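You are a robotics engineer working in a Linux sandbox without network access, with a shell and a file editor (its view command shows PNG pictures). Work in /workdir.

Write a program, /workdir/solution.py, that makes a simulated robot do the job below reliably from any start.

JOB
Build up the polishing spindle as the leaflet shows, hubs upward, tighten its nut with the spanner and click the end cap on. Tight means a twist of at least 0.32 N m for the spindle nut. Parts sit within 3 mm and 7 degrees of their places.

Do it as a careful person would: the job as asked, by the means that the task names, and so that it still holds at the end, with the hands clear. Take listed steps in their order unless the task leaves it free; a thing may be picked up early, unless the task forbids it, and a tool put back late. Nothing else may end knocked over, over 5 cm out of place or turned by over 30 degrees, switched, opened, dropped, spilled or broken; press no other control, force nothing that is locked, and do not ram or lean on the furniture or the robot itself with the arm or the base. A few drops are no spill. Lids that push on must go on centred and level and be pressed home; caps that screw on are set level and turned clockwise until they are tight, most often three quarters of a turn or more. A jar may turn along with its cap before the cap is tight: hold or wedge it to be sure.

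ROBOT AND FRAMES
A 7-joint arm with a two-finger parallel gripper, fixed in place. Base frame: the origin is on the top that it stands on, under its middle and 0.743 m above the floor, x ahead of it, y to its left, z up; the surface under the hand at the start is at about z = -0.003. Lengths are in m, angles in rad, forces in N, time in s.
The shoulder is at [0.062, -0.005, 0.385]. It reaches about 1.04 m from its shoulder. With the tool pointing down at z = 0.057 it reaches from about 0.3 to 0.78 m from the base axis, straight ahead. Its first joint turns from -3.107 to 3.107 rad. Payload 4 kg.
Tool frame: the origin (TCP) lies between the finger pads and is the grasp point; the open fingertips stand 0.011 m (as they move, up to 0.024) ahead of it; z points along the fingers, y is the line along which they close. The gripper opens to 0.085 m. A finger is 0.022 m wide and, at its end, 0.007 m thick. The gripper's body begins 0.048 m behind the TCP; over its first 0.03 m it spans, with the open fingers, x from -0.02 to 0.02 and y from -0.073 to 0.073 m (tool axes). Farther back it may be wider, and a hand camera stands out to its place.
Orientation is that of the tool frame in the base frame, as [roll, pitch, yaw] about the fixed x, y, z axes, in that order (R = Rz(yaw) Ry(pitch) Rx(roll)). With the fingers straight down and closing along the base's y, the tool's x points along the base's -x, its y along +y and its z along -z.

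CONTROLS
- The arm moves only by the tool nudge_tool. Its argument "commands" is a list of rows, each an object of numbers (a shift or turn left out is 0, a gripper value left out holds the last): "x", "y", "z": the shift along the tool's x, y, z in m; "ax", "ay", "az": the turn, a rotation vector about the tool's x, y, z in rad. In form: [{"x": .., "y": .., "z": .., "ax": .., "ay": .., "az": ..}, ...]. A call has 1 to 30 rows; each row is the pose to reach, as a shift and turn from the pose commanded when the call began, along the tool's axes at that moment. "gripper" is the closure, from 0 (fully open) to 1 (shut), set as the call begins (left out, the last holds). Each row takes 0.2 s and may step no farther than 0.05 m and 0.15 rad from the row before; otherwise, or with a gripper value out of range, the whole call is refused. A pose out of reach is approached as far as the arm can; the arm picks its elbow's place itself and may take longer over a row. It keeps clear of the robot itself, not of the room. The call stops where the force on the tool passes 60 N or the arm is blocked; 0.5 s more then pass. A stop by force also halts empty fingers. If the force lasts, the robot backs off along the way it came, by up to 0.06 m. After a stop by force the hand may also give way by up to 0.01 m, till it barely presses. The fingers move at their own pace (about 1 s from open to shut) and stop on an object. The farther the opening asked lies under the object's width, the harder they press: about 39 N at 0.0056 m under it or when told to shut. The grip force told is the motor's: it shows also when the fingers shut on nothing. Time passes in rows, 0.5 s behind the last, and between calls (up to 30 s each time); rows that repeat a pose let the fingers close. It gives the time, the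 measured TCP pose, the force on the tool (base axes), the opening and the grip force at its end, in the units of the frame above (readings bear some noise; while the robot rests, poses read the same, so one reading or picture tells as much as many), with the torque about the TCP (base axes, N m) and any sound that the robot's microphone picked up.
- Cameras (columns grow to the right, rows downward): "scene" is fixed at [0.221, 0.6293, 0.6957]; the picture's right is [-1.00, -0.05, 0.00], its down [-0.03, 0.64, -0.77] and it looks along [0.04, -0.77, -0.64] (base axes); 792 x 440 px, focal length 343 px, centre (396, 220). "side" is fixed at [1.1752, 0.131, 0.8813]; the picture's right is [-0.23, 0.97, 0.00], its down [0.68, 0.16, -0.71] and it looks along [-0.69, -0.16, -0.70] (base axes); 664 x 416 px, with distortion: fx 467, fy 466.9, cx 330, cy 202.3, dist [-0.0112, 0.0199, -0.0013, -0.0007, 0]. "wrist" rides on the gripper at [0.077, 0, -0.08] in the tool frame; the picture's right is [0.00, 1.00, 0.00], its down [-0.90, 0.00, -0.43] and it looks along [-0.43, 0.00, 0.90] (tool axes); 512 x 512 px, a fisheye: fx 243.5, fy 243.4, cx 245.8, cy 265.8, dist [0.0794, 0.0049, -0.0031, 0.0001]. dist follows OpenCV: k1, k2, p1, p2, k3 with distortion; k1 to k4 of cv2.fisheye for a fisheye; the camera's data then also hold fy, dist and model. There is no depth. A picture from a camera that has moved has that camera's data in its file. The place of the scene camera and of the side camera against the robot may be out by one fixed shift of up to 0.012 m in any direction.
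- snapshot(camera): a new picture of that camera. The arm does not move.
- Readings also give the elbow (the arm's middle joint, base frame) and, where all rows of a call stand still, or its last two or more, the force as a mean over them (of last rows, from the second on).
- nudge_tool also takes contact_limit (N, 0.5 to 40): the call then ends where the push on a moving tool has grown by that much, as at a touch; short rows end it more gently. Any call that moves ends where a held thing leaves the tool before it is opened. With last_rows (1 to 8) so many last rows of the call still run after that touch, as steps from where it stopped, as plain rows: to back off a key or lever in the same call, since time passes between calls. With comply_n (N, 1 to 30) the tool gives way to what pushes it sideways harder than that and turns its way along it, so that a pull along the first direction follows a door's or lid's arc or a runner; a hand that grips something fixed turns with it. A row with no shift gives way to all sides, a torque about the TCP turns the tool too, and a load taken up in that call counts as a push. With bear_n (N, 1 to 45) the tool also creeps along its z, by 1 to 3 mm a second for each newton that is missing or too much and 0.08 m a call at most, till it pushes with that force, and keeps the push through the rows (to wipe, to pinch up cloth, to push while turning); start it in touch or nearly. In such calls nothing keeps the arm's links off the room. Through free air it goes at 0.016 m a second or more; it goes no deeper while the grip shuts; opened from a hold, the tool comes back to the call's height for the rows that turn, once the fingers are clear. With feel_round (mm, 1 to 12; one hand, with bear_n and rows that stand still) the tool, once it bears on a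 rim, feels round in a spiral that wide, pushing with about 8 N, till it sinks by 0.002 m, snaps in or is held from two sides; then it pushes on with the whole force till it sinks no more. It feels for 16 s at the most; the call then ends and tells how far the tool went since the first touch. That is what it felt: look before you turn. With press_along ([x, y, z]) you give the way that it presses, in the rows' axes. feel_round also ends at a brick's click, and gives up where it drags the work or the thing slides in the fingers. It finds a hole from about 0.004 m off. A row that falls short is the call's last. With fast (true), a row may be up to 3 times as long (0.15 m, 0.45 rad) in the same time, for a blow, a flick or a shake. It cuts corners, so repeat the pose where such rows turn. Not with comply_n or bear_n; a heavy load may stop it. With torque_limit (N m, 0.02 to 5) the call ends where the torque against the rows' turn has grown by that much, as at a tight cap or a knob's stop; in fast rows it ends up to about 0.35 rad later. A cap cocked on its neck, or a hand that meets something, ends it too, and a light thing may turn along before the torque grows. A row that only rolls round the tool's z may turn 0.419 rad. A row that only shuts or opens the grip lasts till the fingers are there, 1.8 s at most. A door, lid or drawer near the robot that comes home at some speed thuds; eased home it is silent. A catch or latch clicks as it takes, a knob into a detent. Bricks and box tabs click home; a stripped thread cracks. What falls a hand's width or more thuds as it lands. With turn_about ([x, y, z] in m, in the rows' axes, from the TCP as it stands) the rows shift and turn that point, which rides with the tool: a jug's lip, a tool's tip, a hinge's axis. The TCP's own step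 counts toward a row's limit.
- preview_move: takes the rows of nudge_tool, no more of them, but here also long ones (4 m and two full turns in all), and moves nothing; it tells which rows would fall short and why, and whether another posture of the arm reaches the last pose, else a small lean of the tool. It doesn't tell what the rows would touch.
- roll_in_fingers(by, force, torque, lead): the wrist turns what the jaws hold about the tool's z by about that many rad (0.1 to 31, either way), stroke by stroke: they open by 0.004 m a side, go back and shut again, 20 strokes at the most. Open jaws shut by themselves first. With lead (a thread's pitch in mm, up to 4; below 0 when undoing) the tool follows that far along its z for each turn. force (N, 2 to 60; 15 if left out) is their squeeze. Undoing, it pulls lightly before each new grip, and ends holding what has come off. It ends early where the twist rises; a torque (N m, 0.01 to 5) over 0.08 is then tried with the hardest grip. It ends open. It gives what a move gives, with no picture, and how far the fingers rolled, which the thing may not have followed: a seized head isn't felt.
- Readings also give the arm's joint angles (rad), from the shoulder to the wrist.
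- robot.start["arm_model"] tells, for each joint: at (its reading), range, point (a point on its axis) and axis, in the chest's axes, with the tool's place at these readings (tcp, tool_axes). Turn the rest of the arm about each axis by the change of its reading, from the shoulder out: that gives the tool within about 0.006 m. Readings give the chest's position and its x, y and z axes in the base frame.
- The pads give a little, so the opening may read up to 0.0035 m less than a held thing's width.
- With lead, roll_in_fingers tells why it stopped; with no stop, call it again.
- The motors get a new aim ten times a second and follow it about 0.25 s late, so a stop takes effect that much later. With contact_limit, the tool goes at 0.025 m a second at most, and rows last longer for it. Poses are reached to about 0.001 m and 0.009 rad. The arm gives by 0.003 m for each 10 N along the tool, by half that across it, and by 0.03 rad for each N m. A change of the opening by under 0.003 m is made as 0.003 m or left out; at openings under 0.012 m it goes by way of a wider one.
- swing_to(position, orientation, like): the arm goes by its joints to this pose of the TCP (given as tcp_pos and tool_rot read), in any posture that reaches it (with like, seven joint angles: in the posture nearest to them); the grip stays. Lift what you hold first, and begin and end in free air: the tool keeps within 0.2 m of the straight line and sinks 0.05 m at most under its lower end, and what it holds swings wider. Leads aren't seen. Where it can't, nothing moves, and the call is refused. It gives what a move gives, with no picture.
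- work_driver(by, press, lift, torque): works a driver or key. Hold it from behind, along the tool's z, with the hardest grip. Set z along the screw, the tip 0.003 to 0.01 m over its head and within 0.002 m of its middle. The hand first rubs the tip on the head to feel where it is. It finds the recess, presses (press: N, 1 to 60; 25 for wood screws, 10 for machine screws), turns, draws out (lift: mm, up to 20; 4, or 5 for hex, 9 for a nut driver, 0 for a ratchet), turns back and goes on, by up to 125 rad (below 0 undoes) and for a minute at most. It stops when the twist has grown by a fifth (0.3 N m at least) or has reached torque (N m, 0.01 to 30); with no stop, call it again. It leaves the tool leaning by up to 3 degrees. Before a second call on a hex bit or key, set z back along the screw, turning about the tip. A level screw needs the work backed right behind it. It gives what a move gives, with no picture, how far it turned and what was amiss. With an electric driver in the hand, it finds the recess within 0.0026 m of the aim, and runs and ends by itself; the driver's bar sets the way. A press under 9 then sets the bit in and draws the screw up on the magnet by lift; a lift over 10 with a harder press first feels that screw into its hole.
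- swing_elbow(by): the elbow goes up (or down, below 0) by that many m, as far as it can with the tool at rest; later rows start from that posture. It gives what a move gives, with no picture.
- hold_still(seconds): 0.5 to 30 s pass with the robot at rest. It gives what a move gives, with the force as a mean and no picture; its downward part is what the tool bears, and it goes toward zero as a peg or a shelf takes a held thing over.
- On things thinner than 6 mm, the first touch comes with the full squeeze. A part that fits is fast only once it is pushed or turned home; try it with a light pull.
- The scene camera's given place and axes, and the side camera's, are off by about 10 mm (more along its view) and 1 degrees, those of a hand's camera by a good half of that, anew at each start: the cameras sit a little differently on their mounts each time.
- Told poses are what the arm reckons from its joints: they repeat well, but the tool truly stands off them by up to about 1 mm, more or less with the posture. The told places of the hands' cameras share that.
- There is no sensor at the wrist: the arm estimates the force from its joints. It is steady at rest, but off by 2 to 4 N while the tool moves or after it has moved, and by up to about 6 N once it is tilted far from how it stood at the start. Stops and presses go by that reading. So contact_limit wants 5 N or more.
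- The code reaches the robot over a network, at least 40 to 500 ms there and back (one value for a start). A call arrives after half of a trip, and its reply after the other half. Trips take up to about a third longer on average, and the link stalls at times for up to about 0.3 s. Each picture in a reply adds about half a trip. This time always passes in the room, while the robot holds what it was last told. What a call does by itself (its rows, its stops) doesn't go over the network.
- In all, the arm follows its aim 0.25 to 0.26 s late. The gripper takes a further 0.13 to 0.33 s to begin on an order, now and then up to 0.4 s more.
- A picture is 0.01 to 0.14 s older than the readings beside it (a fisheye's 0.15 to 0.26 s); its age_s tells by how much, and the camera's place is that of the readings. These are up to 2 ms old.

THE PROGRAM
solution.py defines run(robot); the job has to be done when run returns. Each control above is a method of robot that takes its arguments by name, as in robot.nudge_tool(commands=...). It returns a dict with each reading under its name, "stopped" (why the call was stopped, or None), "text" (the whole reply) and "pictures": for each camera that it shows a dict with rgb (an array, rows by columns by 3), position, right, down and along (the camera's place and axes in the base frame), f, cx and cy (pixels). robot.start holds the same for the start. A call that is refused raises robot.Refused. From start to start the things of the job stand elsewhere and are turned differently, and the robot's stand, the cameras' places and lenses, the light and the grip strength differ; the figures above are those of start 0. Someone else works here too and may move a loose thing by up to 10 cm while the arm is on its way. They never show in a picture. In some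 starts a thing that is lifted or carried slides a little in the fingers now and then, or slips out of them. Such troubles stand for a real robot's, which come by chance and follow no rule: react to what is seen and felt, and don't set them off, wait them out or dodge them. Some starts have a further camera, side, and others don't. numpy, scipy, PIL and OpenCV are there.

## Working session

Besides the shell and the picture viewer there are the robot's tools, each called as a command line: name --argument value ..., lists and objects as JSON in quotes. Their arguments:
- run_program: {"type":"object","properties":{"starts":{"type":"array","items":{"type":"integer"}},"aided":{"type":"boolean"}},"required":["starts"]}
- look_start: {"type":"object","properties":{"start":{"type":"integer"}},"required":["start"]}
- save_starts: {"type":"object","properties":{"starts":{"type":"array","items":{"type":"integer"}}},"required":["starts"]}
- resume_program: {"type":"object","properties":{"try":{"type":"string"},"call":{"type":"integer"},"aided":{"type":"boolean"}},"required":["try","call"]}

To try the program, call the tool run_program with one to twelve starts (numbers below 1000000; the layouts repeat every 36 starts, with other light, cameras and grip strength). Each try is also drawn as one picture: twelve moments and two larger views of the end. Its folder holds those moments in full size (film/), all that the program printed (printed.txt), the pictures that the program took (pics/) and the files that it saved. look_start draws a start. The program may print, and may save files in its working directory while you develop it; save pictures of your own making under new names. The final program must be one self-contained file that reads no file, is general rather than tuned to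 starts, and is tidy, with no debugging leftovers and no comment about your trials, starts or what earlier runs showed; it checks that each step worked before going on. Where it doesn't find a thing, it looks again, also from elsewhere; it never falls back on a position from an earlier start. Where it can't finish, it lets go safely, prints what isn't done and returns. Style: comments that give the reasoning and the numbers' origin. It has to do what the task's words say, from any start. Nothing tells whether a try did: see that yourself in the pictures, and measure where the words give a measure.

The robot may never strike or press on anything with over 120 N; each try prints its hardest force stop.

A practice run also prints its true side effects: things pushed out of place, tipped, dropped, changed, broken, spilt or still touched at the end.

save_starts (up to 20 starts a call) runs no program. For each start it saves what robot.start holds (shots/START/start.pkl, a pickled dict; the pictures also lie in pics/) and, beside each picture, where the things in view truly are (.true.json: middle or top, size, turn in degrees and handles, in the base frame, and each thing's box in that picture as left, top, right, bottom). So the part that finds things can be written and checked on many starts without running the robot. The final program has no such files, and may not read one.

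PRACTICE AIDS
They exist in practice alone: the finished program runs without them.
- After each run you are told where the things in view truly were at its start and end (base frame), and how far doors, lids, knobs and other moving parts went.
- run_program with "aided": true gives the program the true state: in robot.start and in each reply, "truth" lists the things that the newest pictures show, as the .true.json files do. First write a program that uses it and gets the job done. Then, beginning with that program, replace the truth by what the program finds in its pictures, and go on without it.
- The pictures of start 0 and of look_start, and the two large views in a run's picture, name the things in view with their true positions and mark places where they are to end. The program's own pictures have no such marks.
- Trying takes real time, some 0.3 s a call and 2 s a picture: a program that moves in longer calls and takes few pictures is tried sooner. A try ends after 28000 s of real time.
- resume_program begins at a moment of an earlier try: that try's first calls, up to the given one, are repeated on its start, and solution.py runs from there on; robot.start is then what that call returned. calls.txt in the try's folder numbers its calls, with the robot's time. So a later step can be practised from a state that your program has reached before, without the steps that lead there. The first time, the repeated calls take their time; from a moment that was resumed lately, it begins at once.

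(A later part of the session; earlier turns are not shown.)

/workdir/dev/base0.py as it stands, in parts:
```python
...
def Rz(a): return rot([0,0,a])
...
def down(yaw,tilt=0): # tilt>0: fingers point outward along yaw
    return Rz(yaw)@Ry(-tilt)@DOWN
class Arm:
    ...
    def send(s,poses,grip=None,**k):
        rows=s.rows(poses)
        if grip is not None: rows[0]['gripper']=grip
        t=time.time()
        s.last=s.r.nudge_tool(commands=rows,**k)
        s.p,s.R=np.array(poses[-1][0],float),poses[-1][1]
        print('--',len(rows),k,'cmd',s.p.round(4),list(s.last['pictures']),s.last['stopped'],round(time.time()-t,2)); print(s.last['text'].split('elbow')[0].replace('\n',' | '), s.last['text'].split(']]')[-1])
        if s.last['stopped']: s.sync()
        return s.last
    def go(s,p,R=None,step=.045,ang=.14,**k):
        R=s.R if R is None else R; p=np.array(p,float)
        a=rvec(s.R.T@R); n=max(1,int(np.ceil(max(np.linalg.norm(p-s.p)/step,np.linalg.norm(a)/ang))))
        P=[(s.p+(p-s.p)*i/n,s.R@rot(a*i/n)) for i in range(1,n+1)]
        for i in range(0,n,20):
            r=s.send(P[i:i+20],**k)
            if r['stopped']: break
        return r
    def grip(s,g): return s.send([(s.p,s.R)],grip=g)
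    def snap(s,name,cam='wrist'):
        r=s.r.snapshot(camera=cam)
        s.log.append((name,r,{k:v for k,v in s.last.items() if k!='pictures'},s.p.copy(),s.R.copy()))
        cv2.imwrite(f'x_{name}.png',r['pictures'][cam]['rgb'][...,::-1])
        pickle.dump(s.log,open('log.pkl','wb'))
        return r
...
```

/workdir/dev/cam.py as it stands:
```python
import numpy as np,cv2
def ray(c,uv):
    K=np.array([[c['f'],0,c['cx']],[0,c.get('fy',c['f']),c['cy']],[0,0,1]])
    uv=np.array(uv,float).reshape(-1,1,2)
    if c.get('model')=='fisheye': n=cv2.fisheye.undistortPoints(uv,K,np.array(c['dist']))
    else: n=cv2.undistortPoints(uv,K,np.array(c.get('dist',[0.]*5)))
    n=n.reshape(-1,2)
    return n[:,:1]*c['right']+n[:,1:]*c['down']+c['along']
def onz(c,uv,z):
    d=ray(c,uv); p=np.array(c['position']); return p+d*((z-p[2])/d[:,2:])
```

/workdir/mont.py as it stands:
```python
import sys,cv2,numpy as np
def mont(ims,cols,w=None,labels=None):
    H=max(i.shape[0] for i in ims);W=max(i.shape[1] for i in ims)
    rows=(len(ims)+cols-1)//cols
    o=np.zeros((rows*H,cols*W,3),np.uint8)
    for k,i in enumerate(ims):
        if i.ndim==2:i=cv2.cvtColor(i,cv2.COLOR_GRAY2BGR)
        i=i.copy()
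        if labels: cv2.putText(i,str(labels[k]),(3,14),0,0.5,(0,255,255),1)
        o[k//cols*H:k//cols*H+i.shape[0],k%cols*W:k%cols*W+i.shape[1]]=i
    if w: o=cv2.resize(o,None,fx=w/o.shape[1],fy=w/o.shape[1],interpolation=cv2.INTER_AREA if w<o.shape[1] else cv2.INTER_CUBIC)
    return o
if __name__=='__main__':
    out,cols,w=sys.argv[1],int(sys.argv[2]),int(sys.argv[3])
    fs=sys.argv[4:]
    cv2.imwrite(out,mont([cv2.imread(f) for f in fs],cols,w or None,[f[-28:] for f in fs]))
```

View /workdir/tmp/a.png

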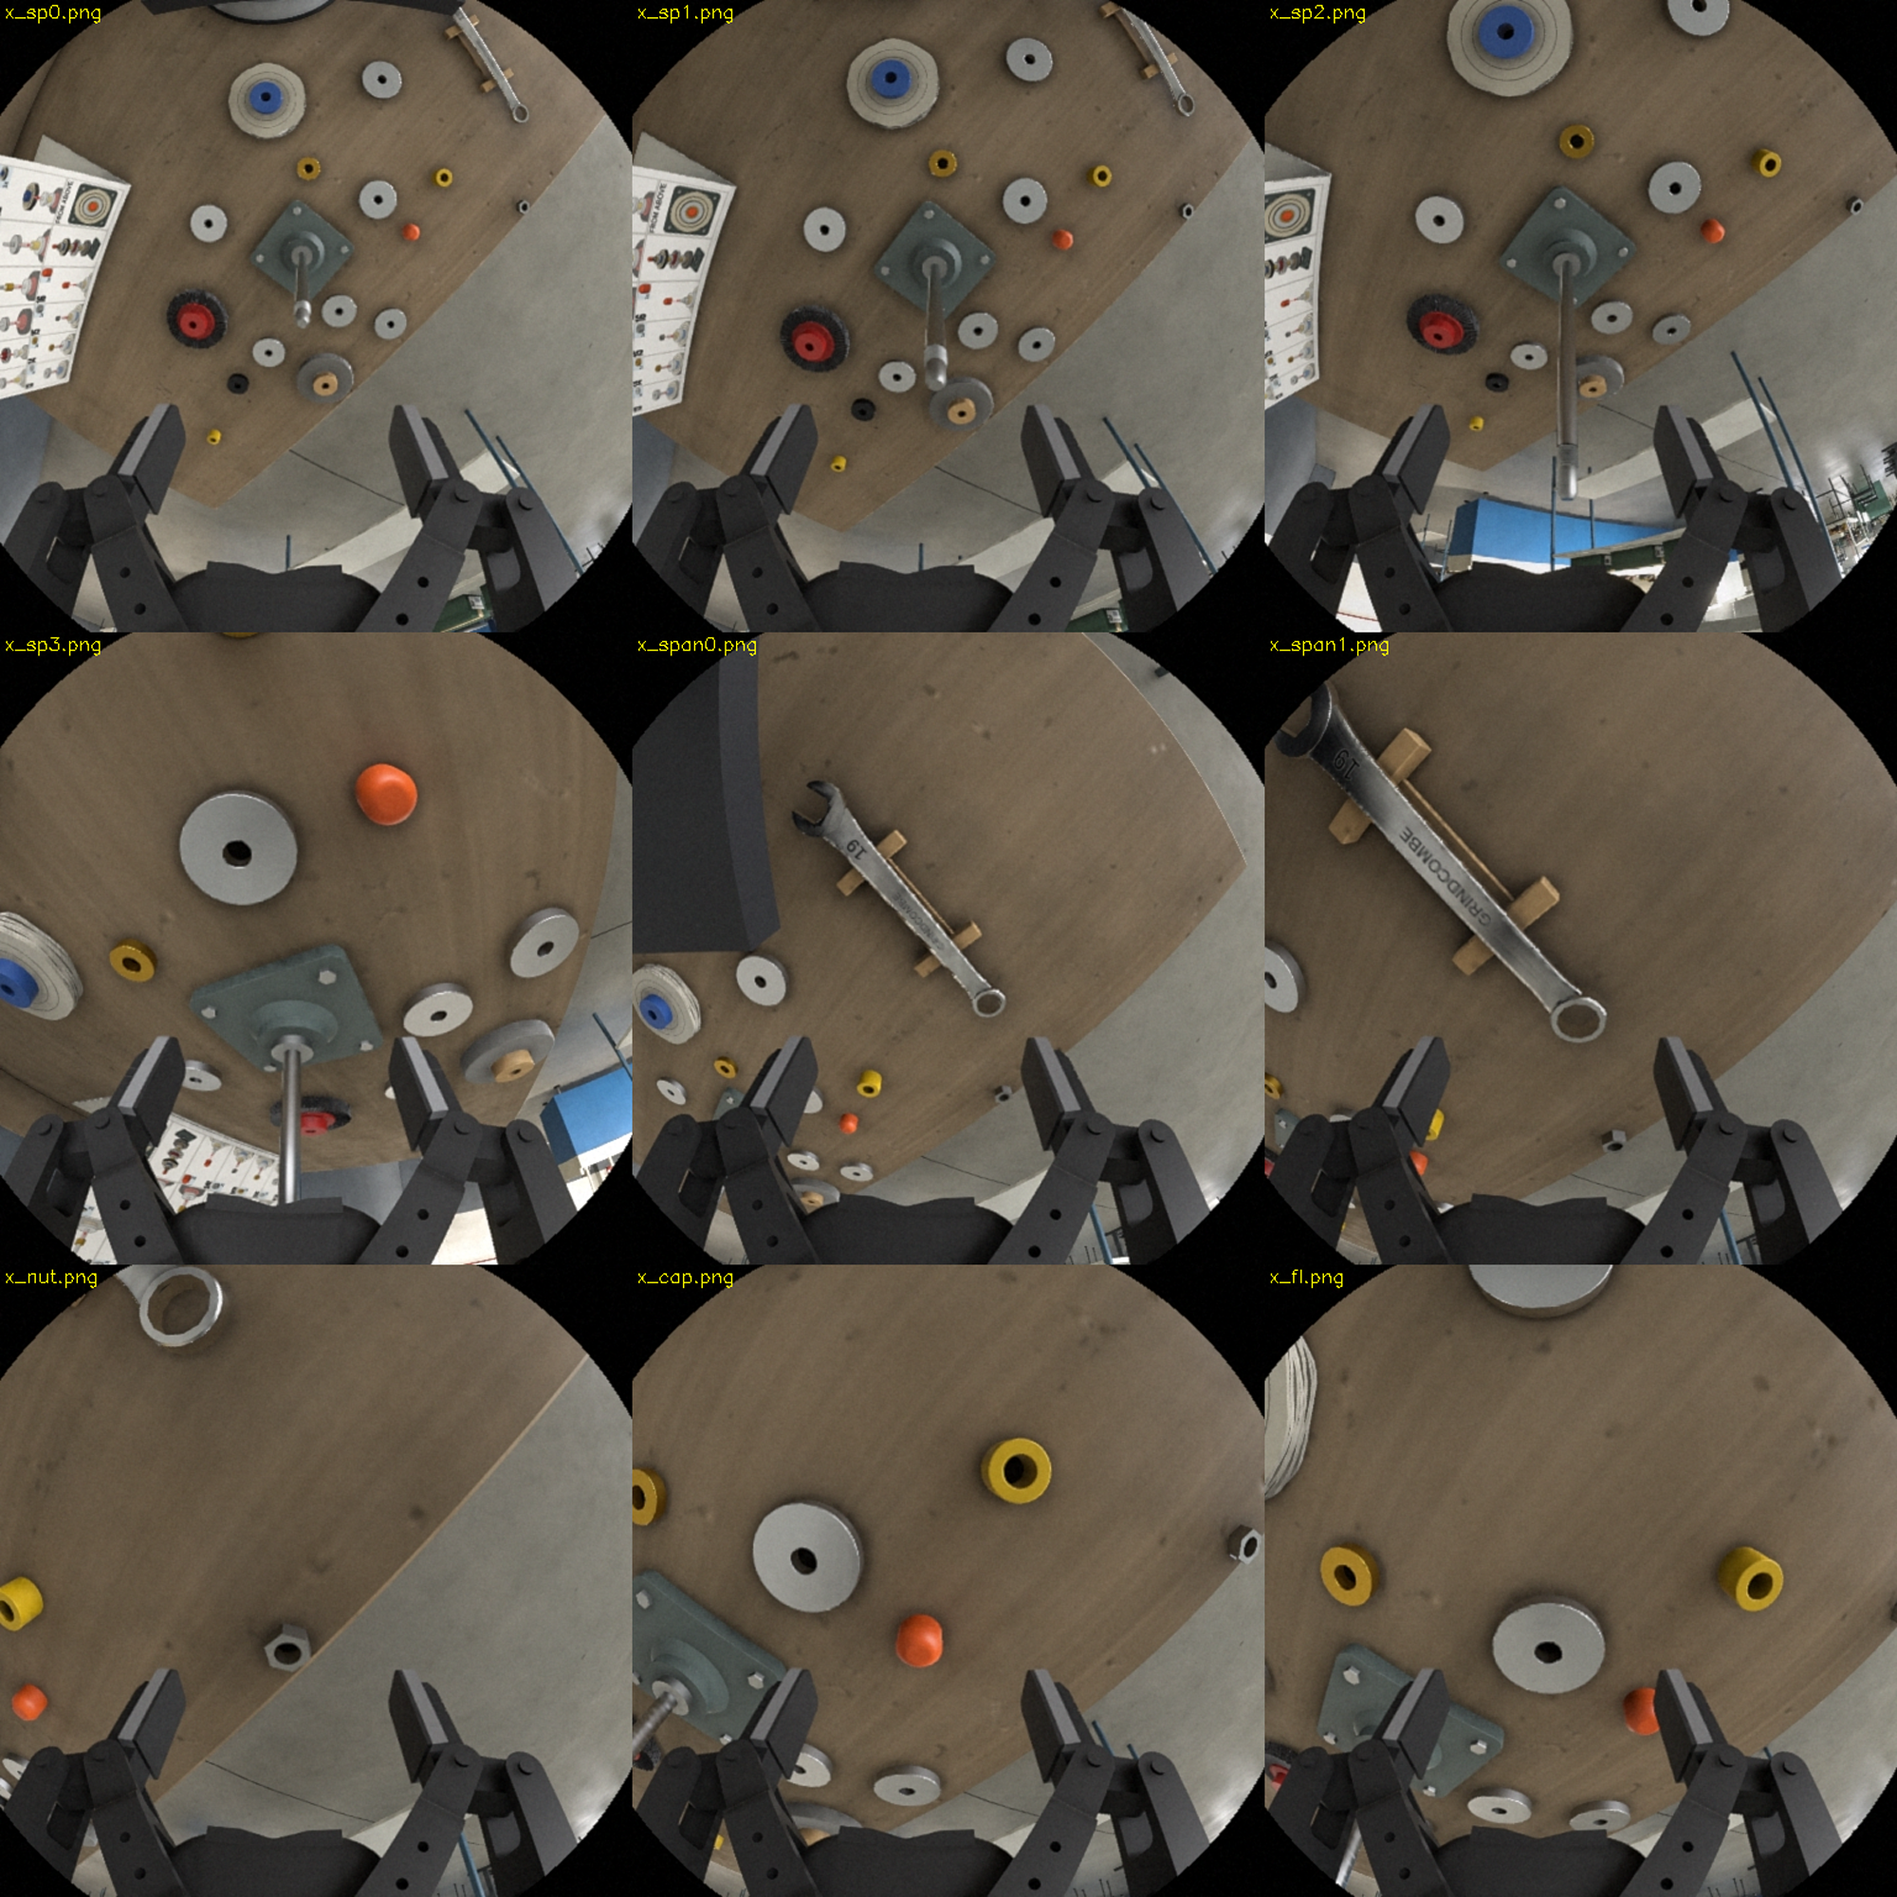

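View /workdir/runs/004_start0/film.png

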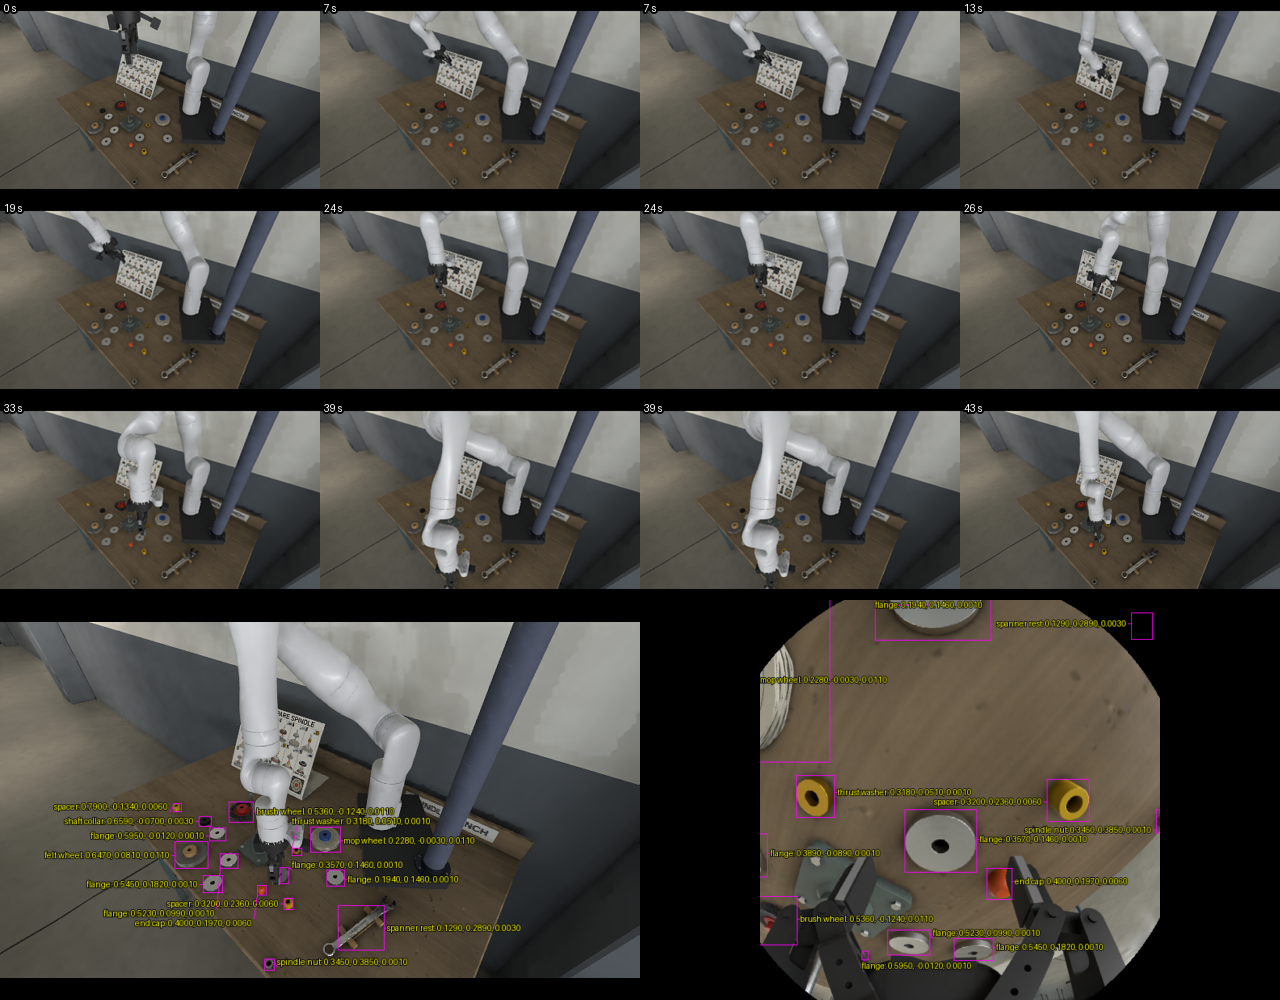

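```bash
cd /workdir; cat > dev/e2.py <<'E'
def run(robot):
    a=Arm(robot)
    p=[.24,.36,.40]
    for i,y in enumerate([0,np.pi/2,np.pi]):
        a.go(p,down(y*-1+.0)); a.snap(f'g{i}','scene')
    a.grip(1.); a.snap('g3','scene'); a.snap('w1')
    a.go(p,down(-np.pi/2)); a.snap('g4','scene')
    a.grip(.5); a.snap('w.5')
    a.go([.22,.46,.55],down(np.pi/2,1.5)@Rz(np.pi)); a.snap('g5','scene')
    a.go([.3,.3,.3],down(-.5)); a.go([.27,.28,.04],down(0))
    for g in (0,.2,.4,.6,.8,1):
        a.grip(g); a.go([.27,.28,.0],contact_limit=6,step=.005); print(robot.hold_still(seconds=.5)['text'][:200]); a.go([.27,.28,.03]); a.snap(f'o{g}')
    print(robot.swing_elbow(by=.3)['text'])
E
cat dev/base0.py dev/e2.py > solution.py
```

```text
(no output)
```

run_program --starts '[0]'

```text
start 0: the program crashed; ended at 10 s after 7 calls; force stops 0; side effects: none; picture: runs/005_start0/film.png
truly, at the start (base frame, m): shaft collar middle [0.659, -0.07, 0.003], turned 132.0 degrees; flange middle [0.595, -0.012, 0.001], turned 62.0 degrees; felt wheel middle [0.647, 0.081, 0.011], turned -141.0 degrees; flange middle [0.357, 0.146, 0.001], turned 112.0 degrees; spacer middle [0.79, -0.134, 0.006], turned -130.0 degrees; flange middle [0.545, 0.182, 0.001], turned 144.0 degrees; brush wheel middle [0.536, -0.124, 0.011], turned 42.0 degrees; flange middle [0.194, 0.146, 0.001], turned 159.0 degrees; spacer middle [0.32, 0.236, 0.006], turned 6.0 degrees; flange middle [0.389, -0.089, 0.001], turned 172.0 degrees; mop wheel middle [0.228, -0.003, 0.011], turned -122.0 degrees; flange middle [0.523, 0.099, 0.001], turned -124.0 degrees; thrust washer middle [0.318, 0.051, 0.001], turned 163.0 degrees; spindle nut middle [0.345, 0.385, 0.001], turned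 162.0 degrees; end cap middle [0.4, 0.197, 0.006], turned 102.0 degrees
truly, at the end (base frame, m): shaft collar middle [0.659, -0.07, 0.003], turned 132.0 degrees; flange middle [0.595, -0.012, 0.001], turned 62.0 degrees; felt wheel middle [0.647, 0.081, 0.011], turned -141.0 degrees; flange middle [0.357, 0.146, 0.001], turned 112.0 degrees; spacer middle [0.79, -0.134, 0.006], turned -130.0 degrees; flange middle [0.545, 0.182, 0.001], turned 144.0 degrees; brush wheel middle [0.536, -0.124, 0.011], turned 42.0 degrees; flange middle [0.194, 0.146, 0.001], turned 159.0 degrees; spacer middle [0.32, 0.236, 0.006], turned 6.0 degrees; flange middle [0.389, -0.089, 0.001], turned 172.0 degrees; mop wheel middle [0.228, -0.003, 0.011], turned -122.0 degrees; flange middle [0.523, 0.099, 0.001], turned -124.0 degrees; thrust washer middle [0.318, 0.051, 0.001], turned 163.0 degrees; spindle nut middle [0.345, 0.385, 0.001], turned 162.0 degrees; end cap middle [0.4, 0.197, 0.006], turned 102.0 degrees; spanner middle [0.129, 0.289, 0.011], turned -141.0 degrees
-- 6 {} cmd [0.24 0.36 0.4 ] [] None 1.24
t: 2.7 | tcp_pos: [0.2405, 0.3604, 0.3999] | tool_rot: [-3.142, 0.0, -3.141] | wrist_force: [0.9, -0.3, -0.4] | ft_torque: [0.01, -0.03, -0.05] | opening: 0.0853 | grip_force: 0.1 | joint angles: [0.766, 0.272, -0.442, 1.59, 0.119, 1.306, 1.916] |  
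-- 12 {} cmd [0.24 0.36 0.4 ] [] None 1.76
t: 6.6 | tcp_pos: [0.2397, 0.3604, 0.4003] | tool_rot: [-3.141, 0.005, 1.572] | wrist_force: [1.7, -0.7, -1.5] | ft_torque: [0.08, 0.28, 0.0] | opening: 0.0853 | grip_force: 0.0 | joint angles: [0.944, 0.253, -0.209, 1.592, 0.056, 1.307, 0.41] |  
-- 12 {} cmd [0.24 0.36 0.4 ] [] None 1.45
t: 9.7 | tcp_pos: [0.24, 0.3603, 0.4005] | tool_rot: [3.142, 0.002, -0.005] | wrist_force: [2.3, -0.3, 0.1] | ft_torque: [0.13, 0.26, -0.05] | opening: 0.0853 | grip_force: 0.2 | joint angles: [1.143, 0.239, 0.052, 1.6, -0.016, 1.304, -1.093] |  
Traceback (most recent call last):
  File "solution.py", line 56, in run
    a.grip(1.); a.snap('g3','scene'); a.snap('w1')
    ~~~~~~^^^^
  File "solution.py", line 39, in grip
    def grip(s,g): return s.send([(s.p,s.R)],grip=g)
                          ~~~~~~^^^^^^^^^^^^^^^^^^^^
  File "solution.py", line 26, in send
    s.last=s.r.nudge_tool(commands=rows,**k)
           ~~~~~~~~~~~~~~^^^^^^^^^^^^^^^^^^^
Refused: a row must be an object with the names that the interface gives
```

```bash
cd /workdir; sed -i "s/if grip is not None: rows\[0\]\['gripper'\]=grip/if grip is not None: k['gripper']=grip/" dev/base0.py; cat dev/base0.py dev/e2.py > solution.py
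```

```text
(no output)
```

run_program --starts '[0]' --aided true

```text
start 0: the program ran to its end; ended at 56 s after 48 calls; force stops 0; side effects: none; picture: runs/006_start0/film.png
truly, at the start (base frame, m): shaft collar middle [0.659, -0.07, 0.003], turned 132.0 degrees; flange middle [0.595, -0.012, 0.001], turned 62.0 degrees; felt wheel middle [0.647, 0.081, 0.011], turned -141.0 degrees; flange middle [0.357, 0.146, 0.001], turned 112.0 degrees; spacer middle [0.79, -0.134, 0.006], turned -130.0 degrees; flange middle [0.545, 0.182, 0.001], turned 144.0 degrees; brush wheel middle [0.536, -0.124, 0.011], turned 42.0 degrees; flange middle [0.194, 0.146, 0.001], turned 159.0 degrees; spacer middle [0.32, 0.236, 0.006], turned 6.0 degrees; flange middle [0.389, -0.089, 0.001], turned 172.0 degrees; mop wheel middle [0.228, -0.003, 0.011], turned -122.0 degrees; flange middle [0.523, 0.099, 0.001], turned -124.0 degrees; thrust washer middle [0.318, 0.051, 0.001], turned 163.0 degrees; spindle nut middle [0.345, 0.385, 0.001], turned 162.0 degrees; end cap middle [0.4, 0.197, 0.006], turned 102.0 degrees
truly, at the end (base frame, m): shaft collar middle [0.659, -0.07, 0.003], turned 132.0 degrees; flange middle [0.595, -0.012, 0.001], turned 62.0 degrees; felt wheel middle [0.647, 0.081, 0.011], turned -141.0 degrees; flange middle [0.357, 0.146, 0.001], turned 112.0 degrees; spacer middle [0.79, -0.134, 0.006], turned -130.0 degrees; flange middle [0.545, 0.182, 0.001], turned 144.0 degrees; brush wheel middle [0.536, -0.124, 0.011], turned 42.0 degrees; flange middle [0.194, 0.146, 0.001], turned 159.0 degrees; spacer middle [0.32, 0.236, 0.006], turned 6.0 degrees; flange middle [0.389, -0.089, 0.001], turned 172.0 degrees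; mop wheel middle [0.228, -0.003, 0.011], turned -122.0 degrees; flange middle [0.523, 0.099, 0.001], turned -124.0 degrees; thrust washer middle [0.318, 0.051, 0.001], turned 163.0 degrees; spindle nut middle [0.345, 0.385, 0.001], turned 162.0 degrees; end cap middle [0.4, 0.197, 0.006], turned 102.0 degrees; spanner rest middle [0.129, 0.289, 0.003], turned -141.0 degrees
 -0.005, 2.175, 0.065, 0.059, 2.152] |  
stopped in row 4: the force on the tool changed by as much as was asked; the commanded pose now lies on the row's line, as far along as the tool got
t: 49.6
tcp_pos: [0.2698, 0.2797, 0.0208]
tool_rot: [-3.142, 0.0, 3.138]
wrist_force: [1.5, 0.0, 1.1]
mean force: [1.67, -0.03, 1.26]
ft_torque: [-0.08, 0.28, 0.17]
opening: 0.017
grip_force: 0.0
join
-- 1 {} cmd [0.27 0.28 0.03] [] None 0.38
t: 50.4 | tcp_pos: [0.2701, 0.2798, 0.03] | tool_rot: [-3.142, 0.0, 3.14] | wrist_force: [0.9, -0.6, 0.1] | ft_torque: [0.08, 0.13, -0.06] | opening: 0.017 | grip_force: 0.0 | joint angles: [0.918, 0.88, -0.007, 2.18, 0.066, 0.082, 2.15] |  
-- 1 {'gripper': 1} cmd [0.27 0.28 0.03] [] None 0.6
t: 51.7 | tcp_pos: [0.2704, 0.28, 0.0299] | tool_rot: [-3.142, 0.0, 3.138] | wrist_force: [0.9, -0.5, 0.4] | mean force: [0.89, -0.57, 0.2] | ft_torque: [0.07, 0.13, -0.06] | opening: 0.0 | grip_force: 29.5 | joint angles: [0.918, 0.88, -0.007, 2.18, 0.066, 0.082, 2.15] |  
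-- 6 {'contact_limit': 6} cmd [0.27 0.28 0.  ] [] stopped in row 4: the force on the tool changed by as much as was asked; the commanded pose now lies on the row's line, as far along as the tool got 0.77
t: 53.0 | tcp_pos: [0.2705, 0.2802, 0.0202] | tool_rot: [-3.142, 0.0, 3.14] | wrist_force: [1.0, 0.0, 0.8] | ft_torque: [-0.03, 0.2, 0.1] | opening: 0.0 | grip_force: 29.3 | joint angles: [0.918, 0.908, -0.005, 2.173, 0.073, 0.059, 2.143] |  
stopped in row 4: the force on the tool changed by as much as was asked; the commanded pose now lies on the row's line, as far along as the tool got
t: 54.1
tcp_pos: [0.2704, 0.28, 0.0202]
tool_rot: [-3.142, 0.0, 3.138]
wrist_force: [1.2, 0.3, 0.2]
mean force: [1.1, 0.32, 0.26]
ft_torque: [-0.04, 0.21, 0.09]
opening: 0.0
grip_force: 28.9
joint ang
-- 1 {} cmd [0.27 0.28 0.03] [] None 0.58
t: 54.9 | tcp_pos: [0.2688, 0.2797, 0.0301] | tool_rot: [-3.142, 0.0, 3.138] | wrist_force: [1.2, -0.5, 0.1] | ft_torque: [-0.01, 0.25, -0.19] | opening: 0.0 | grip_force: 29.0 | joint angles: [0.92, 0.88, -0.009, 2.182, 0.077, 0.08, 2.138] |  
t: 55.9
tcp_pos: [0.2692, 0.2799, 0.0299]
tool_rot: [-3.142, 0.0, 3.138]
wrist_force: [1.3, -0.2, 0.1]
ft_torque: [-0.04, 0.26, -0.18]
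opening: 0.0
grip_force: 29.1
joint angles: [0.918, 0.88, -0.009, 2.182, 0.077, 0.08, 2.14]
elbow: [0.2611, 0.2551, 0.653]
out of reach, approached as far as the arm can: row 1
chest position: [-0.0, -0.0, 0.3848]
chest axes: [[1.0, 0.0, 0.0], [0.0, 1.0, 0.0], [0.0, 0.0, 1.0]]
```

```bash
cd /workdir/runs/006_start0; grep -A1 contact_limit printed.txt | grep tcp_pos | cut -c1-170; python - <<'E'
import cv2,sys
sys.path.insert(0,'/workdir')
from mont import mont
ims=[cv2.imread(f'x_g{i}.png')[0:300,230:530] for i in range(5)]+[cv2.resize(cv2.imread('x_g5.png'),(300,167))]
ims+=[cv2.imread(f'x_o{g}.png')[212:512,100:400] for g in (0.2,0.4,0.6,0.8,1)]
cv2.imwrite('/workdir/tmp/a.png',mont(ims,4,1900))
E
```

```text
t: 29.4 | tcp_pos: [0.2702, 0.2799, 0.0074] | tool_rot: [-3.142, 0.0, 3.138] | wrist_force: [1.9, -0.8, 0.7] | ft_torque: [0.05, 0.1, 0.15] | opening: 0.0853 | grip_force
t: 34.2 | tcp_pos: [0.2702, 0.2806, 0.0133] | tool_rot: [-3.142, 0.0, 3.138] | wrist_force: [1.9, -2.0, 1.0] | ft_torque: [0.26, 0.19, 0.05] | opening: 0.0685 | grip_forc
t: 38.9 | tcp_pos: [0.27, 0.2801, 0.0175] | tool_rot: [-3.142, 0.0, 3.14] | wrist_force: [2.6, -0.7, 0.8] | ft_torque: [0.12, 0.26, 0.08] | opening: 0.0512 | grip_force: 
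t: 43.6 | tcp_pos: [0.2695, 0.2795, 0.0197] | tool_rot: [-3.142, 0.0, 3.138] | wrist_force: [1.1, -0.8, 0.9] | ft_torque: [0.04, 0.14, 0.18] | opening: 0.0344 | grip_forc
t: 48.4 | tcp_pos: [0.27, 0.2799, 0.0208] | tool_rot: [-3.142, 0.0, 3.138] | wrist_force: [1.5, -0.2, 1.7] | ft_torque: [-0.08, 0.29, 0.16] | opening: 0.017 | grip_force:
t: 53.0 | tcp_pos: [0.2705, 0.2802, 0.0202] | tool_rot: [-3.142, 0.0, 3.14] | wrist_force: [1.0, 0.0, 0.8] | ft_torque: [-0.03, 0.2, 0.1] | opening: 0.0 | grip_force: 29.
```

View /workdir/tmp/a.png

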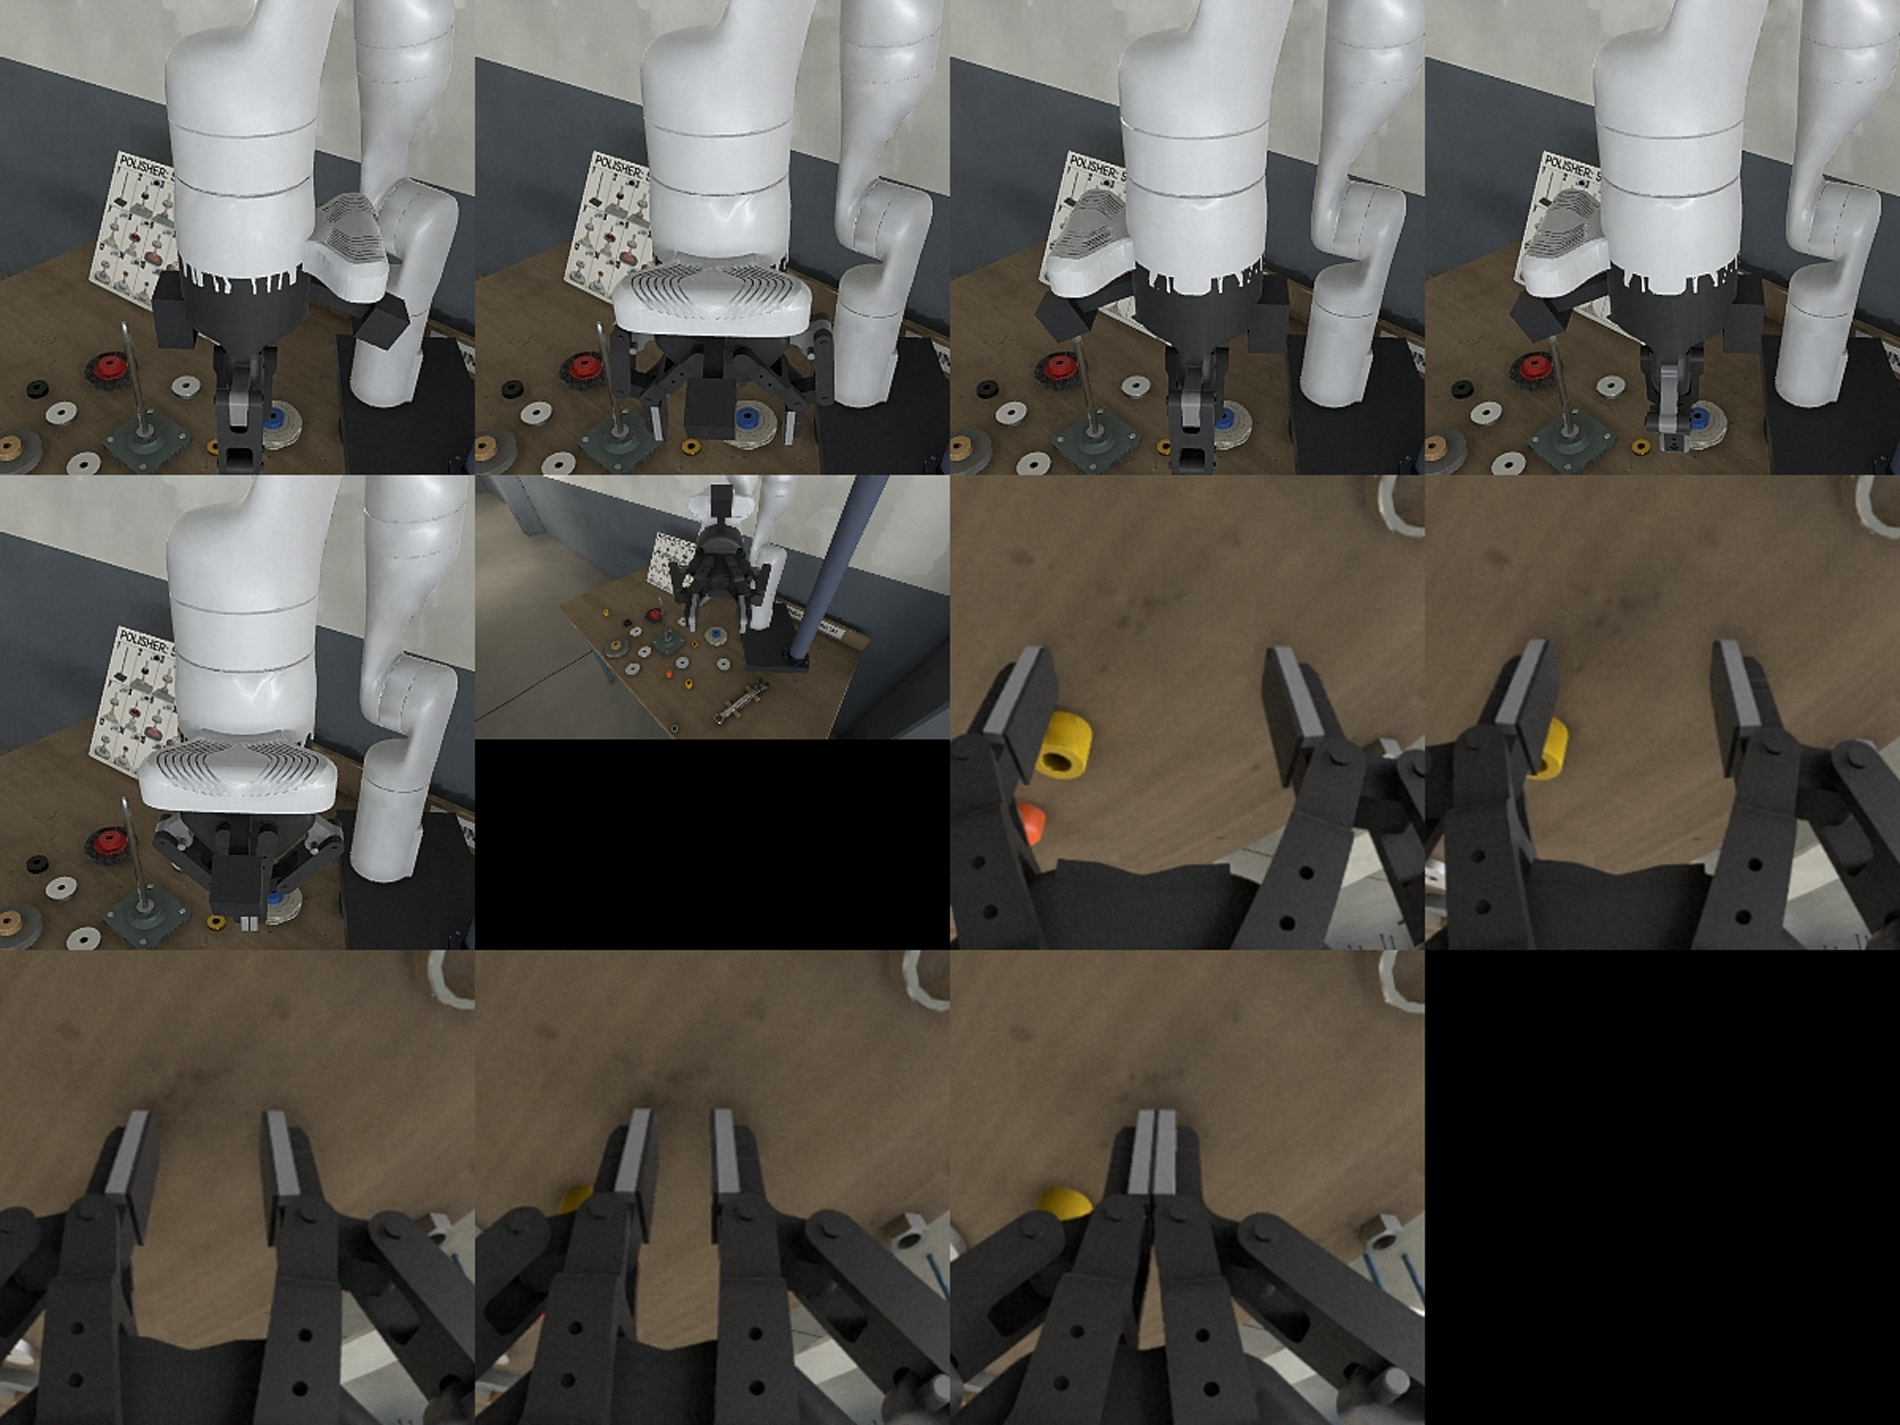

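```bash
cd /workdir/dev; cat >> cam.py <<'E'
def proj(c,P):
    P=np.asarray(P,float); q=P-np.array(c['position'])
    x,y,z=q@c['right'],q@c['down'],q@c['along']
    if c.get('model')=='fisheye':
        r=np.hypot(x,y)+1e-12; t=np.arctan2(r,z); k=c['dist']; td=t*(1+k[0]*t**2+k[1]*t**4+k[2]*t**6+k[3]*t**8); x,y=x/r*td,y/r*td
    else:
        x,y=x/z,y/z
        if 'dist' in c:
            k=c['dist']; r2=x*x+y*y; f=1+k[0]*r2+k[1]*r2**2+k[4]*r2**3
            x,y=x*f+2*k[2]*x*y+k[3]*(r2+2*x*x),y*f+k[2]*(r2+2*y*y)+2*k[3]*x*y
    return np.stack([c['f']*x+c['cx'],c.get('fy',c['f'])*y+c['cy']],-1)
def samp(c,P):
    uv=proj(c,P).astype(np.float32); return cv2.remap(c['rgb'],uv[...,0],uv[...,1],cv2.INTER_CUBIC)
E
python - <<'E'
import pickle,sys
sys.path.insert(0,'..')
from mont import mont
from cam import *
from base0 import *
ims=[];L=[]
for s in range(36):
    d=pickle.load(open(f'../shots/{s}/start.pkl','rb'))
    R=Ro.from_euler('xyz',d['tool_rot']).as_matrix();p=np.array(d['tcp_pos'])
    for n in ('scene','side'):
        c=d['pictures'][n]; v=R.T@(c['position']-p)+[0,0,.09]; 
        uv=proj(c,p+R@[0,0,-.14])
        if abs(v[1])/np.linalg.norm(v)>.93 and uv[1]>0 and 0<uv[0]<c['rgb'].shape[1]:
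            X,Z=np.meshgrid(np.arange(-.1,.13,.0006),np.arange(-.22,.03,.0006))
            im=samp(c,p+np.stack([X,0*X,Z],-1)@R.T)[...,::-1].copy()
            im=(255*(im/255.)**.6).astype(np.uint8)
            for x in np.arange(-.1,.13,.02): im[::3,int((x+.1)/.0006)]=(0,0,255) if abs(x)<1e-6 else (0,255,0)
            for z in np.arange(-.22,.03,.02): im[int((z+.22)/.0006),::3]=(0,0,255) if abs(z)<1e-6 else (0,255,0)
            ims.append(im);L.append(f'{s} {v.round(2)}')
cv2.imwrite('../tmp/a.png',mont(ims[:10],5,None,L))
E
```

```text
(no output)
```

View /workdir/tmp/a.png

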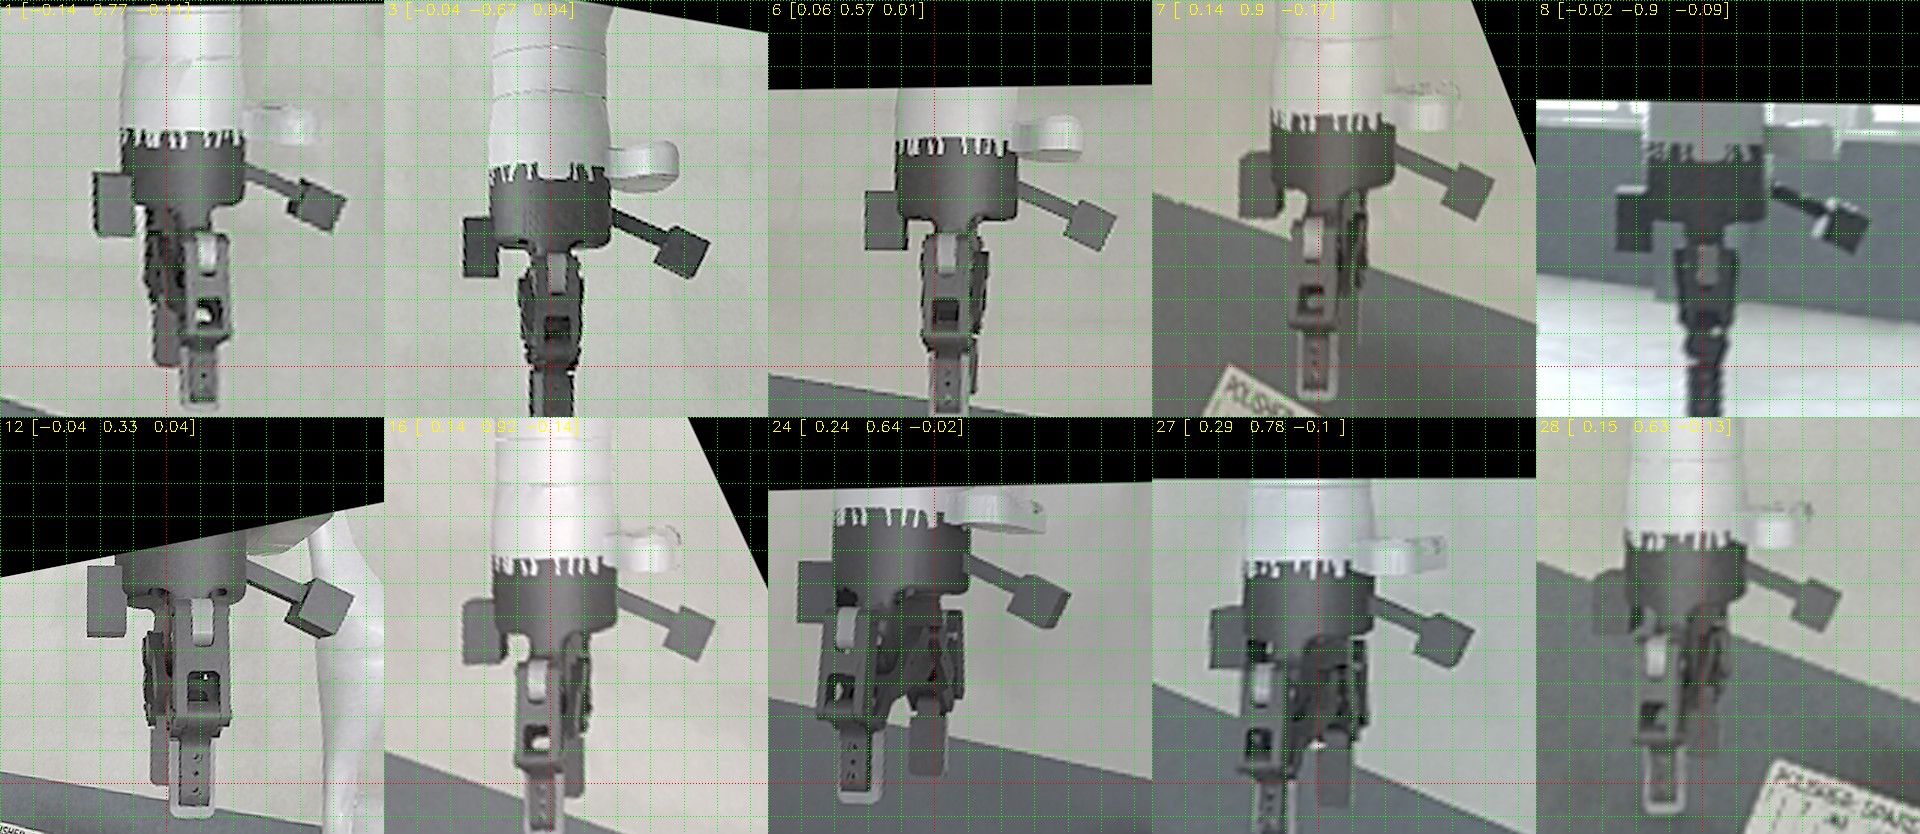

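save_starts --starts '[36,39,45,50,72,75,81,999999]'

```text
shots/36: start.pkl, pics/000_scene.true.json, pics/000_wrist.true.json, pics/000_side.true.json
shots/39: start.pkl, pics/000_scene.true.json, pics/000_wrist.true.json, pics/000_side.true.json
shots/45: start.pkl, pics/000_scene.true.json, pics/000_wrist.true.json, pics/000_side.true.json
shots/50: start.pkl, pics/000_scene.true.json, pics/000_wrist.true.json, pics/000_side.true.json
shots/72: start.pkl, pics/000_scene.true.json, pics/000_wrist.true.json, pics/000_side.true.json
shots/75: start.pkl, pics/000_scene.true.json, pics/000_wrist.true.json, pics/000_side.true.json
shots/81: start.pkl, pics/000_scene.true.json, pics/000_wrist.true.json, pics/000_side.true.json
shots/999999: start.pkl, pics/000_scene.true.json, pics/000_wrist.true.json, pics/000_side.true.json
```

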